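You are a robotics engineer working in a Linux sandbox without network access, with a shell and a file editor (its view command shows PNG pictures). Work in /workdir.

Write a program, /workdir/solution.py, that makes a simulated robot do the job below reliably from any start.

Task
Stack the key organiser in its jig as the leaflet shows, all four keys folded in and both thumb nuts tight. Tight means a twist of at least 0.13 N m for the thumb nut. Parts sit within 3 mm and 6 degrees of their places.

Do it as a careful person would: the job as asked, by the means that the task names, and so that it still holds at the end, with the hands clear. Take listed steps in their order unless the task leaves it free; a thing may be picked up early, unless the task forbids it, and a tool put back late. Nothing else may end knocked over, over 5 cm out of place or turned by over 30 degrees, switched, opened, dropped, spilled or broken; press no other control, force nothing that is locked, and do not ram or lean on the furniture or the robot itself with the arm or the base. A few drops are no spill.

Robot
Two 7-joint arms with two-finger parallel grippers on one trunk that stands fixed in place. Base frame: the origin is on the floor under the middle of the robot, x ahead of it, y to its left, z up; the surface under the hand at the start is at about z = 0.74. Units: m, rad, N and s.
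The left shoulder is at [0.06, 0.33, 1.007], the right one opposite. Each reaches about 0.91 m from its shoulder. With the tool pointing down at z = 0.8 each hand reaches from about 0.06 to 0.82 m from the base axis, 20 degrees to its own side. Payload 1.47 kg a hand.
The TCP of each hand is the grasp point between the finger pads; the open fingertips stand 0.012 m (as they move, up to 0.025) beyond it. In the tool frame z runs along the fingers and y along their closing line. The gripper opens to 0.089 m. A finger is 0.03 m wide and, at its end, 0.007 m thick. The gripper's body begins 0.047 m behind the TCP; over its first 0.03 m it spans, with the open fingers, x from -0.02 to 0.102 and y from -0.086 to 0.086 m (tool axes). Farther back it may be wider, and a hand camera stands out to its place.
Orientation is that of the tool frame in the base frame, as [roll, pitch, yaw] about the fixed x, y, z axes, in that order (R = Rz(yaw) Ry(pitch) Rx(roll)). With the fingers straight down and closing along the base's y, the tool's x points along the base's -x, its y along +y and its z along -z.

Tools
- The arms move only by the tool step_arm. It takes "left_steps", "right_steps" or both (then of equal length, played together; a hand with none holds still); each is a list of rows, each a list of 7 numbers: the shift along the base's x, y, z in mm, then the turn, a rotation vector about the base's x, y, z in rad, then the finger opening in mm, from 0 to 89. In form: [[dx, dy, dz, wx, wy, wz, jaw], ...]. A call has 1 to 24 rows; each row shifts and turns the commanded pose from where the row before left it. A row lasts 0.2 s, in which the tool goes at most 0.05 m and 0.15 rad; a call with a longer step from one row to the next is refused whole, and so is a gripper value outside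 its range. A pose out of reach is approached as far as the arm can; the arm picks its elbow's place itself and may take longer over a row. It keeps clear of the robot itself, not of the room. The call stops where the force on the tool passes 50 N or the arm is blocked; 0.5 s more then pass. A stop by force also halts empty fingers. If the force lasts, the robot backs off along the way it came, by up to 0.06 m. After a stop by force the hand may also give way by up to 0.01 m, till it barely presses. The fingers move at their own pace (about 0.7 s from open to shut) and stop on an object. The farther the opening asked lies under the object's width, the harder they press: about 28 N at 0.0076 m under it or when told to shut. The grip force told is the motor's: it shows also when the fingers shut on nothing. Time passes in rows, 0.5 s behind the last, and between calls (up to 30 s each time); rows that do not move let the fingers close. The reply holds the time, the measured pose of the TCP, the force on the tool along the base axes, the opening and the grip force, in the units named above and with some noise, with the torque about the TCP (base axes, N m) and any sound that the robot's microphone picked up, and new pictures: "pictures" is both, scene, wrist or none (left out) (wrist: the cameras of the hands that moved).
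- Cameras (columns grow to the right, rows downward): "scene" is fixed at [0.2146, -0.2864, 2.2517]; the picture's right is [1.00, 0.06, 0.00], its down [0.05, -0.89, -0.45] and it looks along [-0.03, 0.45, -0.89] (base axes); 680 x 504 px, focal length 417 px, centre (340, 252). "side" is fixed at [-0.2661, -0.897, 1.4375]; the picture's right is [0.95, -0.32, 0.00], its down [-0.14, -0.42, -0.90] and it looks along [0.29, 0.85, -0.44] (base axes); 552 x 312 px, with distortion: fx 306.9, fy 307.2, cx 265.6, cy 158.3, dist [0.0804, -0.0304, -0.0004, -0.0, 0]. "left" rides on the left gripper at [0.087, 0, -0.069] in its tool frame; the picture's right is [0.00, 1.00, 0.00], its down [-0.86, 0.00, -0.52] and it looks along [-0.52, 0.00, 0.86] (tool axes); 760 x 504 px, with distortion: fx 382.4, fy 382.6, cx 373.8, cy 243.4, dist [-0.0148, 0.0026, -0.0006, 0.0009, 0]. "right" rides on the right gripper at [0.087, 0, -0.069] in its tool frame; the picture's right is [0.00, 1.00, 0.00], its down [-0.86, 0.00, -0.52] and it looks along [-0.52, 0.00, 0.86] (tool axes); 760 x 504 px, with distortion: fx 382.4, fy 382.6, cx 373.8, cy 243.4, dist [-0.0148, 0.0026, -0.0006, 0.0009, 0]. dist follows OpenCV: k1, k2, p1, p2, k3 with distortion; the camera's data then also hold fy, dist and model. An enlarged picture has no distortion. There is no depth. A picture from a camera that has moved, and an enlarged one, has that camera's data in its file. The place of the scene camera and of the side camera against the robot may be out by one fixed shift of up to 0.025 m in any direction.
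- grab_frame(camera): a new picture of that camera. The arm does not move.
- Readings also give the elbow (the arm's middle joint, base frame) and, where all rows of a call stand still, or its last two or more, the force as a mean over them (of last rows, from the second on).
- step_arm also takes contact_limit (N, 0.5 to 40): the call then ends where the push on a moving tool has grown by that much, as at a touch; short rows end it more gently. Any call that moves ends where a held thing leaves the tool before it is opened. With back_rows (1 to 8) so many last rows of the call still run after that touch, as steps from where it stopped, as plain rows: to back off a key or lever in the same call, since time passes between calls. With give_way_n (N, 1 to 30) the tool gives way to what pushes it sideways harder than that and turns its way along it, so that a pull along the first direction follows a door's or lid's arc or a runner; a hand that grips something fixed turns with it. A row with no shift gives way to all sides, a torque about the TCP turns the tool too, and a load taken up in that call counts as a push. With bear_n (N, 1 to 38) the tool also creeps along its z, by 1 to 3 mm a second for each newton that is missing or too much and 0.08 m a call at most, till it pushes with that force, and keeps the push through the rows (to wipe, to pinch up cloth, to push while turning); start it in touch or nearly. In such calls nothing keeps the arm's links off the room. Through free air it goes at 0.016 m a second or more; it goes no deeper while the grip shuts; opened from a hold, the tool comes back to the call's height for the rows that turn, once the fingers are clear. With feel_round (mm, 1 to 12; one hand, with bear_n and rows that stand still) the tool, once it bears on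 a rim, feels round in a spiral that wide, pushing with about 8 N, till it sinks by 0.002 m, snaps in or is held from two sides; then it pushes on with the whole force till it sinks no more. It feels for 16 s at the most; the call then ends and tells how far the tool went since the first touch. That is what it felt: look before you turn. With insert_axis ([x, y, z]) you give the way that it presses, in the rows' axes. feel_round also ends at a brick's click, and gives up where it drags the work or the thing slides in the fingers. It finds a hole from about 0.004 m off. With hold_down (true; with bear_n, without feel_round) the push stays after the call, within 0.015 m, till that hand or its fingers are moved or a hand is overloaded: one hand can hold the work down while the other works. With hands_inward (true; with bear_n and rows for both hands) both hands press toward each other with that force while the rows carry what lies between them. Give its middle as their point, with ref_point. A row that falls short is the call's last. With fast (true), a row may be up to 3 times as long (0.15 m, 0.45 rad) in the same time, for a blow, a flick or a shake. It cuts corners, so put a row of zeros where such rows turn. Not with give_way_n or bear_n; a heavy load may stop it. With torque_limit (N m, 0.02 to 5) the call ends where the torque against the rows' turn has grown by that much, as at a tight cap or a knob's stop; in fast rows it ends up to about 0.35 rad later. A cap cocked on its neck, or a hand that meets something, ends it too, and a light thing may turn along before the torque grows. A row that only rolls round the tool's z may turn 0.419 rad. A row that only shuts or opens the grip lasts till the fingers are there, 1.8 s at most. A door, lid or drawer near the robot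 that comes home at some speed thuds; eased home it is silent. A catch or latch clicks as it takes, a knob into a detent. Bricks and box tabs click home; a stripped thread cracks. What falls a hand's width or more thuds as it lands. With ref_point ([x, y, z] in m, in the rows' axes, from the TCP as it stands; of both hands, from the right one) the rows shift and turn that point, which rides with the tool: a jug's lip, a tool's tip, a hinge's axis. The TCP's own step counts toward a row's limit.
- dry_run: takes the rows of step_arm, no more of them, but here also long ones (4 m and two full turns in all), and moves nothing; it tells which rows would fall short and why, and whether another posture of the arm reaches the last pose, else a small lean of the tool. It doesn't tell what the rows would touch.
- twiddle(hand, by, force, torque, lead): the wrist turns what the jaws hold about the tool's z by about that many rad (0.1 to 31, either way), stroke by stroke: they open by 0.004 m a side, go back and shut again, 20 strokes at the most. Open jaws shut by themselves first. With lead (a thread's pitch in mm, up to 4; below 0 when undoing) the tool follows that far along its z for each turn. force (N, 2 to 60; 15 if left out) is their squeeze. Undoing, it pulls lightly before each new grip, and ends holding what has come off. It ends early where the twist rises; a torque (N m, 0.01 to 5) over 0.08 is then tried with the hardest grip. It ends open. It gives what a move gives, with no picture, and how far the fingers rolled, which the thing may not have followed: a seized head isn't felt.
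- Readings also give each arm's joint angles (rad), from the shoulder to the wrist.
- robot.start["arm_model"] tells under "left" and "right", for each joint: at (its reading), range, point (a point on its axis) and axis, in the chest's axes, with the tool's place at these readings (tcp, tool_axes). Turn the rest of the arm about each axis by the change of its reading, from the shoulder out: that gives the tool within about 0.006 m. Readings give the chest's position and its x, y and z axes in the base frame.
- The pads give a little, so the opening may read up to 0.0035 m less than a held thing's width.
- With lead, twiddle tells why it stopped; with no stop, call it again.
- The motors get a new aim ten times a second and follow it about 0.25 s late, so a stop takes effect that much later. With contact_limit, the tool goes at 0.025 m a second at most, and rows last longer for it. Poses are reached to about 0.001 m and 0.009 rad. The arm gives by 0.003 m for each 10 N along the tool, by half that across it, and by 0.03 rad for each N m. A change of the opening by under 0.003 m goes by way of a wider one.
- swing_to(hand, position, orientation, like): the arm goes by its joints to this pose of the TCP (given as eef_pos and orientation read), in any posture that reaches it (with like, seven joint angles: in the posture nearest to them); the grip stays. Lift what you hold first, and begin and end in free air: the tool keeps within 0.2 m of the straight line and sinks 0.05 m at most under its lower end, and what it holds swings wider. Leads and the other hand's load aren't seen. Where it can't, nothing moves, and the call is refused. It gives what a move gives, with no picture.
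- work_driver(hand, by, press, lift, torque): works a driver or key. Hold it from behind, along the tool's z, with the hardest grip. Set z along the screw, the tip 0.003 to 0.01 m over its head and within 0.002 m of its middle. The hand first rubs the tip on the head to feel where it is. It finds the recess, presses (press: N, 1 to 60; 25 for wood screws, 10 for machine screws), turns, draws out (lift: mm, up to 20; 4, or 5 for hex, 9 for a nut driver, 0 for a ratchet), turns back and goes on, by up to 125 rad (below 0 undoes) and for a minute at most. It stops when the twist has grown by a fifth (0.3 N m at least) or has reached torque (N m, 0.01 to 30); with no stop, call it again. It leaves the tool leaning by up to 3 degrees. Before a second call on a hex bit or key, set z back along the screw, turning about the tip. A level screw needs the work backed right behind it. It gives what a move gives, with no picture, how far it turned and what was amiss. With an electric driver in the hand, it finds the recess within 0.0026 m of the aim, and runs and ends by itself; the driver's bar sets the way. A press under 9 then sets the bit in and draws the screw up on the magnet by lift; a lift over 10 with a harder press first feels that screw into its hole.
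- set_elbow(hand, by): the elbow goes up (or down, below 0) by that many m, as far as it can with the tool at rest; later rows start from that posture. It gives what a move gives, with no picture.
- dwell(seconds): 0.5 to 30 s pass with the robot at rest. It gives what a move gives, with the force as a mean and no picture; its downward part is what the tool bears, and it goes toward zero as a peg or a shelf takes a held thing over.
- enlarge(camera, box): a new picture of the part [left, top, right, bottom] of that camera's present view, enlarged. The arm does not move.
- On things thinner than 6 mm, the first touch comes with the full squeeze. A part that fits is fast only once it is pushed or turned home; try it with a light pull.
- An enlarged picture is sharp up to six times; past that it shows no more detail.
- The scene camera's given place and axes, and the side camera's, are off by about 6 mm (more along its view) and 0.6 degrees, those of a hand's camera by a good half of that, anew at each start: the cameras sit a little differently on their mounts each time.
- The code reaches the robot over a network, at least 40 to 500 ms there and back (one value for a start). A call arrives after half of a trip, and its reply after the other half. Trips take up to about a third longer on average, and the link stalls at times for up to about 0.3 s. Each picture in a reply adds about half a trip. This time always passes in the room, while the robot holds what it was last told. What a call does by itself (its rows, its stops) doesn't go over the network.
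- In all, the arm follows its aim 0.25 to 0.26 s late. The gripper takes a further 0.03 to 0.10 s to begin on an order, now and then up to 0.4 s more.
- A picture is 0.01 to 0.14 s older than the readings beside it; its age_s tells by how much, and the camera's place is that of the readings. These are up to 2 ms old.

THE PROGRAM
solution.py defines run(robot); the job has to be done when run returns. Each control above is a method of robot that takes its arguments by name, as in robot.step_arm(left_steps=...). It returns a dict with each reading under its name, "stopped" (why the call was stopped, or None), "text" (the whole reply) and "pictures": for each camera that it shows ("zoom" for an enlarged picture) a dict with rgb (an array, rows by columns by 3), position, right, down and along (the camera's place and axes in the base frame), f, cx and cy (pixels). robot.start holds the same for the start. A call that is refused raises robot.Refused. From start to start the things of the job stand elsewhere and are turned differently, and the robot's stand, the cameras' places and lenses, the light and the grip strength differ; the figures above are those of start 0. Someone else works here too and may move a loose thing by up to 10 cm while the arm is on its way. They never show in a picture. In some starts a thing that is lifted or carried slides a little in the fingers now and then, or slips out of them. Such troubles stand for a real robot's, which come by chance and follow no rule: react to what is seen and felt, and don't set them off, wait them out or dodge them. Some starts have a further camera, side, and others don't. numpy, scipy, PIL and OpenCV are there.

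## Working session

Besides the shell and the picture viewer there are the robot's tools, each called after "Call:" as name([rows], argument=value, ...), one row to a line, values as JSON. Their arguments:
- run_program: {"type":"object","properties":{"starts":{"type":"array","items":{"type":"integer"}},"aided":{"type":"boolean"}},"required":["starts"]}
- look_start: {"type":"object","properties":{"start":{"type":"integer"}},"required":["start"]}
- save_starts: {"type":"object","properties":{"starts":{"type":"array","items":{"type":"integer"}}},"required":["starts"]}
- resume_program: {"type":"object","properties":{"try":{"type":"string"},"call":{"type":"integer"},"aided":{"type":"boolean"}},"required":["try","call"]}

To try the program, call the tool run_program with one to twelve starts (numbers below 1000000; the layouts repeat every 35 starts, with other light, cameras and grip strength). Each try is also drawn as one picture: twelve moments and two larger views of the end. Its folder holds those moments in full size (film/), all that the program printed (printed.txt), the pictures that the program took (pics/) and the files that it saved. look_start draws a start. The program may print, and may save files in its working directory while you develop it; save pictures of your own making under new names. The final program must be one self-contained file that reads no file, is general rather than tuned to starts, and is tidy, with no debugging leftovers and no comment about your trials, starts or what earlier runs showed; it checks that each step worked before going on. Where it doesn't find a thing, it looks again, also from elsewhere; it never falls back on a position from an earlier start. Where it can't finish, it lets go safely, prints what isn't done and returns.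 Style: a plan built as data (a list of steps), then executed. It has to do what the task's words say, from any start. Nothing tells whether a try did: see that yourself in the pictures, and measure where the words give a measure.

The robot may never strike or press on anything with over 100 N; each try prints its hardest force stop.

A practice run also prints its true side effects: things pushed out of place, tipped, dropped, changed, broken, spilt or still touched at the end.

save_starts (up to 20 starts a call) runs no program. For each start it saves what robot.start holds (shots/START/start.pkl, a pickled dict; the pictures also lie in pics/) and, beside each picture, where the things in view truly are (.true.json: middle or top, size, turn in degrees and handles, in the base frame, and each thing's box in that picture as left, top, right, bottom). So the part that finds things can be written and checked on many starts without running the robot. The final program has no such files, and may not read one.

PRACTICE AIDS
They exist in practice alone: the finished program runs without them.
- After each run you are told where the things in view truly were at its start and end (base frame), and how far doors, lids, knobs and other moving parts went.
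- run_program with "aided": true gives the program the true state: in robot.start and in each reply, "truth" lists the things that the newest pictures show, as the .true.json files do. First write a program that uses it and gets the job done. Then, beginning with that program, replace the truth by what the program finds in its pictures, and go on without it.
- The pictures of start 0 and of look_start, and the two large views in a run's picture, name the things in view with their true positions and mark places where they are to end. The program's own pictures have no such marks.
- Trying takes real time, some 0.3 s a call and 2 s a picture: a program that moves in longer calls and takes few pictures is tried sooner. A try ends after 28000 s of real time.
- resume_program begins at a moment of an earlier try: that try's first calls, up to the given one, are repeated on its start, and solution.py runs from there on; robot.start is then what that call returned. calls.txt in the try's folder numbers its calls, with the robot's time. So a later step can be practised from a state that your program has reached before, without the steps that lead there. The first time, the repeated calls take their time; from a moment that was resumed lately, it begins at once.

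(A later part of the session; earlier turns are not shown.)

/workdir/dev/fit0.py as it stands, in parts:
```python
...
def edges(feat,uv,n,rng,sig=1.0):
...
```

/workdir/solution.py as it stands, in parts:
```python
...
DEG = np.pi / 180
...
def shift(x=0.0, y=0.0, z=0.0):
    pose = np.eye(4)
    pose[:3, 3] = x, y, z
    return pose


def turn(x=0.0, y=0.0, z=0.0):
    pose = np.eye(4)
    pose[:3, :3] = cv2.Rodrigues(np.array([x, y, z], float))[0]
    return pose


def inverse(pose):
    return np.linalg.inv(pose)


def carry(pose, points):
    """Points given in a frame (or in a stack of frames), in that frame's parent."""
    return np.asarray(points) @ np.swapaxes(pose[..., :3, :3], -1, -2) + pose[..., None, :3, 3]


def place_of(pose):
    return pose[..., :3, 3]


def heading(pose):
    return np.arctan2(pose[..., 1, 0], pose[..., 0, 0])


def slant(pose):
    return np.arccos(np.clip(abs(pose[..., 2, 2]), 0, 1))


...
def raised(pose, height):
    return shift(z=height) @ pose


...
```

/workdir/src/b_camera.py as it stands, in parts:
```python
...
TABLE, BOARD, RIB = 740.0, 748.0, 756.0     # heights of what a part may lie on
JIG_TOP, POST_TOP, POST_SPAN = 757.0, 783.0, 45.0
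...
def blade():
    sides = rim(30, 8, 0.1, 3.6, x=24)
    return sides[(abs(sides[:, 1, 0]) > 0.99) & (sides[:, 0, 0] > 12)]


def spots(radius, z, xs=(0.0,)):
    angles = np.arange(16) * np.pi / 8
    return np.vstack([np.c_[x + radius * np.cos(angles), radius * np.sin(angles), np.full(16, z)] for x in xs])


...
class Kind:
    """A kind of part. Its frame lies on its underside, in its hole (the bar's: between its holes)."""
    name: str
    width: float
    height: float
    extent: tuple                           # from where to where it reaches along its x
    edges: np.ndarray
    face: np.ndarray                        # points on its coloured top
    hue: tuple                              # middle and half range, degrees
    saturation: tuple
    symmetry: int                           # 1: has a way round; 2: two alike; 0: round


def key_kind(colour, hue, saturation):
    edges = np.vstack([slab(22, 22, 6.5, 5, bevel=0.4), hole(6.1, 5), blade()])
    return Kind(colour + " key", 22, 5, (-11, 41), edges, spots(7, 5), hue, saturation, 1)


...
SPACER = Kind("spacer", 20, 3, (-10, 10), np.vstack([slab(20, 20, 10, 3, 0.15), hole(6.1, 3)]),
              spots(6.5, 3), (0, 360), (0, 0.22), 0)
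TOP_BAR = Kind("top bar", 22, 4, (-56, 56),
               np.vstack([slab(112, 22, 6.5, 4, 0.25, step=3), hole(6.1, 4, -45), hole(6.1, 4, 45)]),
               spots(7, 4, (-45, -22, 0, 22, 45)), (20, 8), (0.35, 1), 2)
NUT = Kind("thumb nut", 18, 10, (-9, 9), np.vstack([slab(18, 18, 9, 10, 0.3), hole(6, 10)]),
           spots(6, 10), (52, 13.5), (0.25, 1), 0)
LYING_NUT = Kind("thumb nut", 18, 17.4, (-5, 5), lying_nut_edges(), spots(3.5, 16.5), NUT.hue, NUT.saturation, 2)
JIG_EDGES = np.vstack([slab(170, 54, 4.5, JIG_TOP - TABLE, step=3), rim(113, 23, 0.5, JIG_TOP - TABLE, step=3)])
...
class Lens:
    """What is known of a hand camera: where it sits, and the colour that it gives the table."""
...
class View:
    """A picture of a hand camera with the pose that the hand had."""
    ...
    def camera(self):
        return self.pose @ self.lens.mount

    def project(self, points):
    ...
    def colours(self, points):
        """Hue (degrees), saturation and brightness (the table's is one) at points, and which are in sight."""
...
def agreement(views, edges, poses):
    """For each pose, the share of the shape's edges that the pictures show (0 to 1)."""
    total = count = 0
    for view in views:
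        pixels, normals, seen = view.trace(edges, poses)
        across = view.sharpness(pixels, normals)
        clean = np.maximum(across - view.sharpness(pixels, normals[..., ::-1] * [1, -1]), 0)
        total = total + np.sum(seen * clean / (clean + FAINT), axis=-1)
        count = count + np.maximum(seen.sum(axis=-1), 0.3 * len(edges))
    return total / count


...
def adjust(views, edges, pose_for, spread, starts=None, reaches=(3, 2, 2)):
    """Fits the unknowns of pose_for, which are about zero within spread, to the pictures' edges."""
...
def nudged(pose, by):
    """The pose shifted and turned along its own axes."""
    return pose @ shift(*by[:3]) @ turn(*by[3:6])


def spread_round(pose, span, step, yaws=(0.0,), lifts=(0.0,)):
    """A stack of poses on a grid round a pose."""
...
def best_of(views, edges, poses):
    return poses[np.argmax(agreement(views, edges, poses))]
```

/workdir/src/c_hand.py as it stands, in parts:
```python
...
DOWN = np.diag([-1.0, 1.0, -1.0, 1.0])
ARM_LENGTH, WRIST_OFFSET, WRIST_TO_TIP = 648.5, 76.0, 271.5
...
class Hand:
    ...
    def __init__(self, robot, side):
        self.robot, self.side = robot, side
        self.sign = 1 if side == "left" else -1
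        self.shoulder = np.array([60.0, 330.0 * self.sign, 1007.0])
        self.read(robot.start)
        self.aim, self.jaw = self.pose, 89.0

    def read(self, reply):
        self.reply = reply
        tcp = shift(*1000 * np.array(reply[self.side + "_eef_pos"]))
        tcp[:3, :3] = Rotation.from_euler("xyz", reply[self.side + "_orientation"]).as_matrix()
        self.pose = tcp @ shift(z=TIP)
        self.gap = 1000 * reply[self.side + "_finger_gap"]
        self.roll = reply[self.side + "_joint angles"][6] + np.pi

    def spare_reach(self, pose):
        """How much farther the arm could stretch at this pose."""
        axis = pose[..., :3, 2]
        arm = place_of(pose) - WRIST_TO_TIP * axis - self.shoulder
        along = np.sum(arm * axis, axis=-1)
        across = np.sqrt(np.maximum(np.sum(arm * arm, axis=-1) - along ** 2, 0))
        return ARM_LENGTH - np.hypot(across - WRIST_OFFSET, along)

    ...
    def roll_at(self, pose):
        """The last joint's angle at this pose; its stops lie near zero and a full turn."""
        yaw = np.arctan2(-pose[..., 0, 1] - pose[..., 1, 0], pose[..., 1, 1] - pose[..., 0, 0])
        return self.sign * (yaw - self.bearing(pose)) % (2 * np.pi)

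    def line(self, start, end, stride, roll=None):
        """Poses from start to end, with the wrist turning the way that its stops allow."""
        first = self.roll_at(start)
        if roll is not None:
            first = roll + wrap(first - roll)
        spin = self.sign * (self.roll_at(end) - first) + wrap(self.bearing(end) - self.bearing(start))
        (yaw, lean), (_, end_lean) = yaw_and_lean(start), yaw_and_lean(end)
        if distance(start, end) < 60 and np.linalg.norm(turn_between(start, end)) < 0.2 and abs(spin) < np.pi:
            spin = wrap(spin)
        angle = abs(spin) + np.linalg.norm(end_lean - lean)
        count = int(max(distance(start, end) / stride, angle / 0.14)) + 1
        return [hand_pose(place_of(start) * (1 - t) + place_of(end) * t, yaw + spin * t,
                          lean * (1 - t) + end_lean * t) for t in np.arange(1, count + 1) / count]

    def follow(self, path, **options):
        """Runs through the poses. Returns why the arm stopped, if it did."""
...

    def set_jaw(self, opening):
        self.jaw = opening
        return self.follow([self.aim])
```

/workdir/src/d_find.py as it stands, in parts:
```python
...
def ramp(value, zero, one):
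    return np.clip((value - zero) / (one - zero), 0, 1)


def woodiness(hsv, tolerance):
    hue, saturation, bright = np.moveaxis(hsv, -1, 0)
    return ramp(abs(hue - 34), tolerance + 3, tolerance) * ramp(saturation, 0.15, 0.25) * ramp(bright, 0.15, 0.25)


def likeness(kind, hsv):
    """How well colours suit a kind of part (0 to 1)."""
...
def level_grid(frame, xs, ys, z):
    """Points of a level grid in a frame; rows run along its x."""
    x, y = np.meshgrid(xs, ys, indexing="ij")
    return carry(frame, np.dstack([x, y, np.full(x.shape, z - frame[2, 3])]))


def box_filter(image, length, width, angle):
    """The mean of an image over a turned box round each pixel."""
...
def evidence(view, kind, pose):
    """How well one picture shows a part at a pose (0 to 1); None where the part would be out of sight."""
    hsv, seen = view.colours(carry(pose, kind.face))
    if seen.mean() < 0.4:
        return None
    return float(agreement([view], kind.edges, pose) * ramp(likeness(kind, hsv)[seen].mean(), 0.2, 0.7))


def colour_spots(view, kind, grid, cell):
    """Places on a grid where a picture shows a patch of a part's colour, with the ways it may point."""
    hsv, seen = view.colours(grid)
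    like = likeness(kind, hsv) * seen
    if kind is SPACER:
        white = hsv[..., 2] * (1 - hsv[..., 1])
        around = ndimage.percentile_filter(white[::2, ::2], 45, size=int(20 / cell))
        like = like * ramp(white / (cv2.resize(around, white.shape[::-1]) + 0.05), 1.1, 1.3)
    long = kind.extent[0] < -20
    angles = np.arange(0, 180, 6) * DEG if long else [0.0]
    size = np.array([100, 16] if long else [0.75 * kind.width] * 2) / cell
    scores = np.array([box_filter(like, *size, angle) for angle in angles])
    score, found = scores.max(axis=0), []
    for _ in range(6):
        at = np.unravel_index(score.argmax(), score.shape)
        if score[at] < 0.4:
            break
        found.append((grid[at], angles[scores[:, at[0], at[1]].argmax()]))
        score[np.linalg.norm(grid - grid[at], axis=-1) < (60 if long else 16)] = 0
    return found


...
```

View /workdir/dev/v.png

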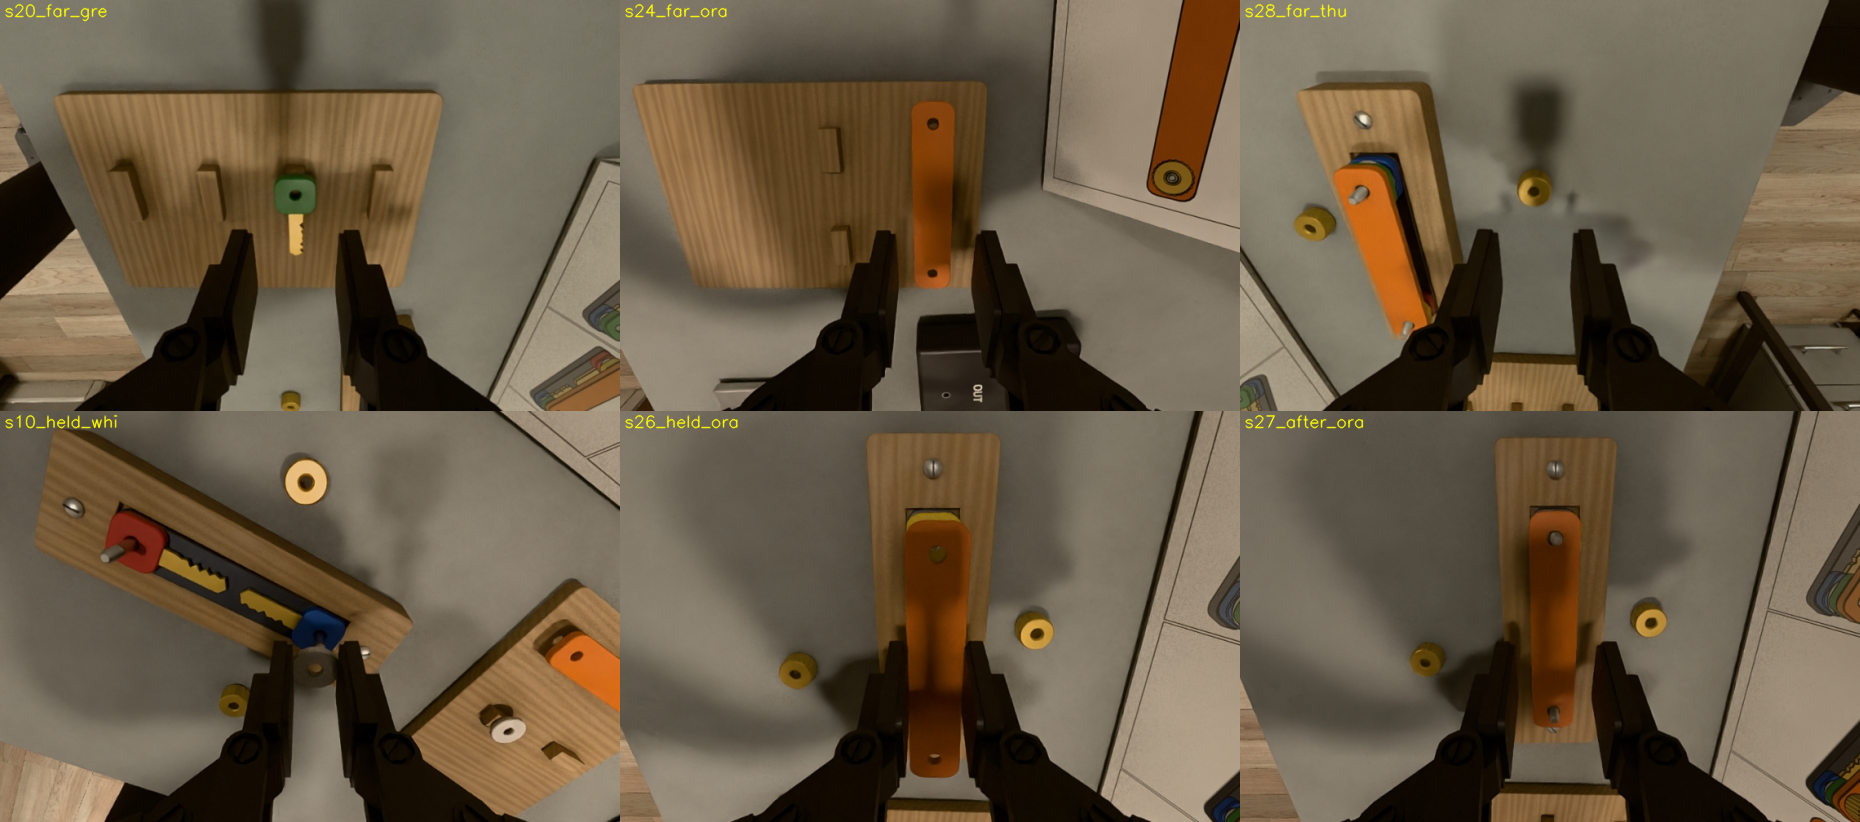

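```bash
cd /workdir
python3 - <<'E'
import re
p='/workdir/src/c_hand.py'; s=open(p).read()
s=s.replace('''    def line(self, start, end, stride, roll=None):''','''    def within_reach(self, poses, spare):
        """The poses tipped towards the shoulder as far as the reach needs, and by what angle."""
        bearing = self.bearing(poses)
        axis = np.stack([np.sin(bearing), -np.cos(bearing), 0 * bearing], axis=-1)
        tipped, angle = poses.copy(), np.zeros(np.shape(bearing))
        for _ in range(4):
            angle = np.clip(angle + (spare - self.spare_reach(tipped)) / WRIST_TO_TIP, 0, 40 * DEG)
            tipped[..., :3, :3] = Rotation.from_rotvec(axis * angle[..., None]).as_matrix() @ poses[..., :3, :3]
        return tipped, angle

    def line(self, start, end, stride, roll=None):''')
s=s.replace('''    def set_jaw(self, opening):
        self.jaw = opening
        return self.follow([self.aim])
''','''    def set_jaw(self, opening):
        self.jaw = opening
        self.follow([self.aim])

    def release(self, opening):
        """Takes the push off what it holds, and lets go."""
        push = self.reply[self.side + "_wrist_force"][2]
        if push > 2:
            self.follow([raised(self.aim, min(0.3 * push, 2.5))])
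        self.set_jaw(opening)

    def look(self):
        self.follow([self.aim], pictures="wrist")
        return View(self.reply["pictures"][self.side], self.pose, self.gap, self.lens)
''')
s=s.replace('''        self.aim, self.jaw = self.pose, 89.0
''','''        self.aim, self.jaw, self.lens = self.pose, 89.0, Lens()
''')
open(p,'w').write(s)

p='/workdir/src/d_find.py'; s=open(p).read()
i=s.index('def colour_spots')
s=s[:i]+'''def colour_spots(view, kind, frame, xs, ys):
    """Poses at which a picture shows a patch of a part's colour, on a level grid in a frame."""
    cell, grid = xs[1] - xs[0], level_grid(frame, xs, ys, RIB)
    hsv, seen = view.colours(grid)
    like = likeness(kind, hsv) * seen
    if kind is SPACER:
        white = hsv[..., 2] * (1 - hsv[..., 1])
        around = ndimage.percentile_filter(white[::2, ::2], 45, size=int(20 / cell))
        like = like * ramp(white / (cv2.resize(around, white.shape[::-1]) + 0.05), 1.1, 1.3)
    long = kind is TOP_BAR
    angles = np.arange(0, 180, 6) * DEG if long else [0.0]
    size = np.array([100, 16] if long else [0.75 * kind.width] * 2) / cell
    scores = np.array([box_filter(like, *size, angle) for angle in angles])
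    score, found = scores.max(axis=0), []
    for _ in range(8):
        at = np.unravel_index(score.argmax(), score.shape)
        if score[at] < 0.4:
            break
        angle = heading(frame) + angles[scores[:, at[0], at[1]].argmax()]
        found.append(shift(*grid[at][:2], RIB - kind.height) @ turn(z=angle))
        score[np.linalg.norm(grid - grid[at], axis=-1) < (60 if long else 16)] = 0
    return found


def fit_lying(views, kind, pose, tilt=0.0):
    """Refines the pose of a part that lies about there; a part near a known height lies level on it."""
    spin = 0.2 if kind.symmetry else 0
    free = adjust(views, kind.edges, lambda by: nudged(pose, by), [3, 3, 5, tilt, tilt, spin])
    level = min((TABLE, BOARD, RIB), key=lambda z: abs(z - free[2, 3]))
    if abs(level - free[2, 3]) > 3 or slant(free) > 7 * DEG:
        return free
    ray = place_of(free) - place_of(views[-1].camera)
    flat = shift(*place_of(free) + ray * (level - free[2, 3]) / ray[2]) @ turn(z=heading(free))
    return adjust(views, kind.edges, lambda by: nudged(flat, by), [3, 3, 0, 0, 0, spin])


def along_sight(view, kind, poses, heights):
    """The poses slid along a camera's lines of sight to other heights."""
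    ray = place_of(poses) + [0, 0, kind.height] - place_of(view.camera)
    slid = np.repeat(poses[None], len(heights), axis=0)
    slid[..., :3, 3] += ray * ((np.asarray(heights)[:, None] - poses[:, 2, 3]) / ray[:, 2])[..., None]
    return slid.reshape(-1, 4, 4)


def right_way_round(views, kind, pose):
    """A key's square head fits four ways: the blade tells which."""
    if kind.symmetry != 1:
        return pose
    ways = np.array([pose @ turn(z=(quarter + off) * DEG) for quarter in range(0, 360, 90) for off in range(-8, 9, 2)])
    return ways[np.argmax(agreement(views, blade(), ways) + agreement(views, kind.edges, ways))]


def sight(views, kind, frame, xs, ys):
    """Possible poses of parts of a kind, each with how surely two pictures show it."""
    found = []
    yaws = {TOP_BAR: np.arange(-4, 5, 2), LYING_NUT: np.arange(0, 180, 12)}.get(
        kind, np.arange(0, 90, 10) if kind.symmetry else np.zeros(1)) * DEG
    for view in views:
        for guess in colour_spots(view, kind, frame, xs, ys):
            tops = view.project(np.array([place_of(pose) for _, pose in [(0, guess)] + found]) + [0, 0, kind.height])
            if any(sure > 0.5 and np.linalg.norm(top - tops[0]) < 8 for (sure, _), top in zip(found, tops[1:])):
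                continue
            rough = best_of([view], kind.edges[::2], spread_round(guess, 4 if kind.symmetry else 6, 1.0, yaws))
            poses = along_sight(view, kind, spread_round(rough, 1.5, 0.75), np.arange(TABLE, 785, 4))
            pose = fit_lying(views, kind, right_way_round(views, kind, best_of(views, kind.edges, poses)))
            shown = sorted((evidence(other, kind, pose) for other in views), reverse=True)
            found.append((np.mean(shown[:2]), pose))
    return found


def find_near(view, kind, pose):
    """The pose of a part that should lie about there, from one close picture; None if it doesn't."""
    yaws = (np.arange(-12, 13, 3) if kind.symmetry else np.zeros(1)) * DEG
    rough = best_of([view], kind.edges[::2], spread_round(pose, 5, 1.0, yaws))
    poses = along_sight(view, kind, spread_round(rough, 0.5, 0.5), pose[2, 3] + np.arange(-8, 9, 4))
    pose = fit_lying([view], kind, right_way_round([view], kind, best_of([view], kind.edges, poses)), tilt=0.1)
    return pose if evidence(view, kind, pose) > 0.35 else None


def find_shifted(view, kind, pose, xs, zs, pitches, spread):
    """The pose of a part that may have slid along its x and z and tipped about its y."""
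    moves = np.array(list(itertools.product(xs, zs, pitches)), float)
    poses = np.array([pose @ shift(x, 0, z) @ turn(y=pitch * DEG) for x, z, pitch in moves])
    merit = agreement([view], kind.edges, poses) * (1 - 0.08 * np.tanh(np.linalg.norm(moves / [3, 3, 9], axis=1)))
    rough = poses[np.argmax(merit)]
    return adjust([view], kind.edges, lambda by: nudged(rough, by), spread)


'''
s=s.replace('''(0 to 1); None where the part would be out of sight."""''','''(0 to 1)."""''').replace('''    if seen.mean() < 0.4:
        return None
''','''    if seen.mean() < 0.4:
        return 0.0
''')
open(p,'w').write(s)
E
cat > src/e_bench.py <<'E'
# ---------------------------------------------------------------- the bench

XS, YS = np.arange(-480.0, 420.0), np.arange(-300.0, 300.0)     # the mapped area, in the jig's frame
LEAFLET_FOOT, LEAFLET_SLOPE = 85.0, 1.4                         # the wedge behind the jig that the leaflet may fill


@dataclass(eq=False)
class Part:
    kind: Kind
    pose: np.ndarray

    def outline(self):
        return carry(self.pose, self.kind.edges[:, 0])


def hand_shape(width, gap):
    """Points under the fingers, as they shut from gap to width, and under the gripper and its camera."""
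    def patch(xs, ys, z, step):
        x, y = (np.linspace(low, high, int((high - low) / step) + 2) for low, high in (xs, ys))
        return np.array([(a, side * b, z) for a in x for b in y for side in (1, -1)])

    half = gap / 2
    fingers = [patch((-15, 15), (width / 2, half + 7), 0, 3), patch((-16, 16), (half + 8, half + 14), -14, 5),
               patch((-21, 21), (half + 4, half + 25), -36, 6)]
    body = [patch((-22, 22), (0, 56 + gap / 3), -66, 14), patch((-40, 102), (0, 48), -72, 14),
            patch((-45, 45), (0, 56 + gap / 3), -100, 18)]
    return np.vstack(fingers), np.vstack(body)


class Relief:
    """How high things stand on the table, millimetre by millimetre."""

    def __init__(self, jig, ground, solids):
        self.to_grid = shift(-XS[0], -YS[0], TABLE) @ inverse(jig)
        self.heights = ground.copy()
        for solid in solids:
            points = carry(self.to_grid, solid)
            mask = np.zeros(ground.shape, np.uint8)
            cv2.fillConvexPoly(mask, cv2.convexHull(points[:, 1::-1].round().astype(np.int32)), 1)
            self.heights = np.maximum(self.heights, mask * points[:, 2].max())
        self.close = ndimage.maximum_filter(self.heights, 3)
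        self.wide = ndimage.maximum_filter(self.heights, 21) + 6

    def lift(self, heights, poses, points):
        """How far each pose has to rise till its points are clear."""
        x, y, z = np.moveaxis(carry(self.to_grid @ poses, points), -1, 0)
        rows, columns = (np.clip(at.round().astype(int), 0, size - 1) for at, size in zip((x, y), heights.shape))
        return (heights[rows, columns] - z).max(axis=-1)


class Bench:
    """What is known to stand on the table. The jig's x runs to the left along the posts, its y to the robot."""

    def __init__(self, jig):
        self.jig = jig
        self.loose, self.stacked = [], []
        self.ground = np.full((len(XS), len(YS)), TABLE)
        self.bare = np.ones(self.ground.shape, bool)

    def map_ground(self, views):
        """Finds the bare table, the wooden boards and, by carving away what any picture shows clear, dark gear."""
        xs, ys = XS[2::4], YS[2::4]
        bare, wood = np.zeros((2, len(xs), len(ys)))
        looks = np.zeros(bare.shape)
        for view in views:
            hsv, seen = view.colours(level_grid(self.jig, xs, ys, TABLE))
            bare += seen & (hsv[..., 1] < 0.17) & (hsv[..., 2] > 0.5)
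            hsv, seen = view.colours(level_grid(self.jig, xs, ys, BOARD))
            wood += seen * woodiness(hsv, 12)
            looks += seen
        heights = np.where(ndimage.binary_closing(wood > 0.4 * looks, iterations=2), BOARD, TABLE)
        for z in np.arange(TABLE + 10, TABLE + 200, 15):
            shown = [view.colours(level_grid(self.jig, xs, ys, z)) for view in views]
            dark = np.all([~seen | (hsv[..., 2] < 0.5) for hsv, seen in shown], axis=0)
            dark &= np.any([seen for _, seen in shown], axis=0)
            if z == TABLE + 10:
                dark &= abs(xs[:, None]) > 110
                patches, _ = ndimage.label(ndimage.binary_opening(dark, iterations=3))
                gear = (patches > 0) & ~np.isin(patches, patches[:, -1])
            else:
                gear = dark & ndimage.binary_dilation(gear, iterations=3)
            heights[ndimage.binary_fill_holes(gear)] = z + 15
        self.ground, self.bare = (np.kron(coarse, np.ones((4, 4))) for coarse in (heights, bare > 0.5 * looks))

    def find_parts(self, views, wanted):
        """Looks for the kinds of part in the list, each as often as it is listed."""
        xs, ys = np.arange(XS[0], XS[-1], 1.5), np.arange(-220, 260, 1.5)
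        kinds = set(wanted) | ({LYING_NUT} if NUT in wanted else set())
        sightings = [(sure, Part(kind, pose)) for kind in kinds for sure, pose in sight(views, kind, self.jig, xs, ys)]
        self.loose = []
        for sure, part in sorted(sightings, key=lambda sighting: -sighting[0]):
            lacking = sum(kind.name == part.kind.name for kind in wanted) > len(self.named(part.kind))
            if sure > 0.3 and lacking and self.has_room(part):
                self.loose.append(part)

    def named(self, kind):
        return [part for part in self.loose if part.kind.name == kind.name]

    def has_room(self, part):
        """Whether a part could be there: not inside another, and not in the air unless over the jig."""
        x, y, _ = place_of(inverse(self.jig) @ part.pose)
        if part.pose[2, 3] > RIB + 6 and (abs(x) > 100 or abs(y) > 35):
            return False
        middle = place_of(part.pose) + [0, 0, part.kind.height / 2]
        for other in self.loose + self.stacked:
            x, y, z = carry(inverse(other.pose), [middle])[0]
            beside = np.hypot(x - np.clip(x, other.kind.extent[0] + 9, other.kind.extent[1] - 9), y) > 13
            if not beside and (other in self.loose or z < other.kind.height):
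                return False
        return True

    def relief(self, *without):
        ground = self.ground.copy()
        behind = [20 - (inverse(self.jig) @ part.pose)[1, 3] for part in self.loose]
        wedge = np.minimum(TABLE + (-YS - max([LEAFLET_FOOT] + behind)) * LEAFLET_SLOPE, TABLE + 270)
        ground[abs(XS) < 290] = np.maximum(ground[abs(XS) < 290], wedge)
        solids = [carry(self.jig, JIG_EDGES[:, 0])]
        solids += [carry(self.jig, spots(3, POST_TOP - TABLE, [x])) for x in (POST_SPAN, -POST_SPAN)]
        solids += [part.outline() for part in self.loose + self.stacked if part not in without]
        return Relief(self.jig, ground, solids)

    def free_spot(self, part):
        """A pose on the bare table before the jig with room for a part and the fingers beside it."""
        free = self.bare * (self.relief(part).close <= TABLE)
        low, high = part.kind.extent
        room = ndimage.uniform_filter(free, (int(high - low + 45), 70))
        merit = room - 1e-4 * np.hypot(XS[:, None], 3 * (YS - 85)) - ((abs(XS[:, None]) > 200) | (abs(YS - 100) > 50))
        row, column = np.unravel_index(merit.argmax(), merit.shape)
        return self.jig @ shift(XS[row], YS[column]), (low + high) / 2


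E
cat > src/f_grip.py <<'E'
# ---------------------------------------------------------------- choosing a grip

SPARE = 12.0                                # reach that an arm keeps in hand
ROLL_MARGIN = 25 * DEG
OPENING = 9.0                               # how much wider than a part the fingers open
DETOUR = 9.0                                # the cost of setting a part down to take it afresh
SLIDES = np.array([0.0, 4.0, -4.0, 8.0, -8.0])


@dataclass
class Grip:
    """A way to take a part."""
    cost: float
    hand: Hand
    part: Part
    pose: np.ndarray                        # of the hand as it shuts
    held: np.ndarray                        # of the part in the hand
    direct: bool                            # whether it can go on to its seat in this grip


def pitches_for(kind):
    return np.arange(-27, 28, 3) * DEG


def holds(kind):
    """Poses of the hand in a part's frame, by yaw, pitch and slide along the pads."""
    yaws = np.arange(0, 360, 180 if kind.symmetry else 10) * DEG
    spins = np.array([turn(z=yaw) @ DOWN for yaw in yaws])
    pitches = np.array([turn(y=pitch) for pitch in pitches_for(kind)])
    slides = np.array([shift(x=slide) for slide in SLIDES])
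    return spins[:, None, None] @ pitches[:, None] @ slides


def judge(hand, relief, kind, poses, tipping, drop=0.0):
    """Makes poses of the hand at a part fit the arm's reach and the room. Returns costs, poses and lifts."""
    shape = poses.shape[:-2]
    poses, tipped = hand.within_reach(poses.reshape(-1, 4, 4), SPARE)
    fit = (tipped <= tipping) & (abs(hand.roll_at(poses) - np.pi) < np.pi - ROLL_MARGIN)
    cost, lift = np.full(len(poses), np.inf), np.zeros(len(poses))
    fingers, body = hand_shape(kind.width, kind.width + OPENING)
    lift[fit] = np.maximum(relief.lift(relief.close, poses[fit], fingers) - drop, -kind.depth)
    poses[:, 2, 3] += lift
    bite = kind.height - lift[fit] - kind.width / 2 * abs(poses[fit, 2, 1])
    crowding = np.maximum(relief.lift(relief.wide, poses[fit], body), 0)
    cost[fit] = ((tipped[fit] / (2 * DEG)) ** 2 + 10 * ramp(bite, min(kind.height, 6), 0) ** 2 + 100 * ramp(bite, 1.0, -1.0)
                 + 5 * (crowding > 0) + crowding / 2 + ramp(hand.spare_reach(poses[fit]), 30, SPARE) / 2)
    return cost.reshape(shape), poses.reshape(*shape, 4, 4), lift.reshape(shape)


def level(pose):
    return shift(*place_of(pose)) @ turn(z=heading(pose))


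def plan_grip(bench, hand, part, seat, near=None):
    """The best way for a hand to take a part that is to go to a seat; it keeps near an earlier pose."""
    kind, relief = part.kind, bench.relief(part)
    ways = holds(kind)
    pitches = pitches_for(kind)[:, None]
    cost, poses, lift = judge(hand, relief, kind, level(part.pose) @ ways, 10 * DEG)
    cost += (pitches / np.where(pitches > 0, 12 * DEG, 9 * DEG)) ** 2 + 0.7 * (SLIDES / 8) ** 2
    cost += 0.2 * abs(hand.roll_at(poses) - np.pi)
    if near is not None:
        cost += 3 * np.linalg.norm(poses[..., :3, :3] - near[:3, :3], axis=(-2, -1))
    onward, _, seat_lift = judge(hand, relief, kind, seat @ ways, 5 * DEG, drop=1.0)
    if kind.symmetry != 1:
        best = onward.argmin(axis=0)[None]
        onward, seat_lift = (np.take_along_axis(values, best, axis=0) for values in (onward, seat_lift))
    onward = onward + np.where(abs(poses[..., 2, 1]) > np.sin(4 * DEG), np.inf, 0)
    if kind is NUT:
        onward = onward + np.where(abs(pitches) > 4 * DEG, np.inf, 0) + np.where(SLIDES != 0, np.inf, 0)
    if kind is LYING_NUT:
        onward, cost = onward + np.inf, cost + np.where(abs(pitches) < 20 * DEG, np.inf, 0)
    total = cost + np.minimum(onward, DETOUR)
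    at = np.unravel_index(total.argmin(), total.shape)
    direct = onward[at] < DETOUR
    extra = max(np.broadcast_to(seat_lift, lift.shape)[at] - lift[at], 0) if direct else 0
    return Grip(total[at], hand, part, raised(poses[at], extra), inverse(raised(ways[at], lift[at] + extra)), direct)


def plan_arrival(bench, hand, part, held, targets):
    """The best of the poses that a held part may take. Returns its cost and the hand's pose there."""
    relief = bench.relief(part)
    poses, tipped = hand.within_reach(targets @ inverse(held), SPARE)
    poses[:, :3, 3] += place_of(targets) - place_of(poses @ held)
    fingers, body = hand_shape(part.kind.width, part.kind.width + OPENING)
    crowding = np.maximum(relief.lift(relief.wide, poses, body), 0)
    roll = abs(hand.roll_at(poses) - np.pi)
    cost = ((tipped / (2 * DEG)) ** 2 + np.maximum(relief.lift(relief.close, poses, fingers) - 1, 0) ** 2
            + 5 * (crowding > 0) + crowding / 2 + ramp(hand.spare_reach(poses), 30, SPARE) / 2
            + 0.2 * abs(hand.roll_at(poses) - hand.roll_at(hand.aim)) + 100 * (roll > np.pi - 0.6 * ROLL_MARGIN))
    return cost.min(), poses[cost.argmin()]


def alike(kind, pose):
    """All poses in which a part sits as it does in this one."""
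    return np.array([pose @ turn(z=yaw * DEG) for yaw in range(0, 360, {0: 10, 1: 360, 2: 180}[kind.symmetry])])


E
python3 - <<'E'
p='/workdir/src/b_camera.py'; s=open(p).read()
s=s.replace('''    symmetry: int                           # 1: has a way round; 2: two alike; 0: round
''','''    symmetry: int                           # 1: has a way round; 2: two alike; 0: round
    depth: float                            # how far the fingertips go beneath its underside
''')
s=s.replace("hue, saturation, 1)","hue, saturation, 1, 0.7)").replace("(0, 360), (0, 0.22), 0)","(0, 360), (0, 0.22), 0, 0.3)").replace("(20, 8), (0.35, 1), 2)","(20, 8), (0.35, 1), 2, 2.0)").replace("(52, 13.5), (0.25, 1), 0)","(52, 13.5), (0.25, 1), 0, -2.0)").replace("NUT.hue, NUT.saturation, 2)","NUT.hue, NUT.saturation, 2, -4.0)")
open(p,'w').write(s)
E
```

```text
(no output)
```

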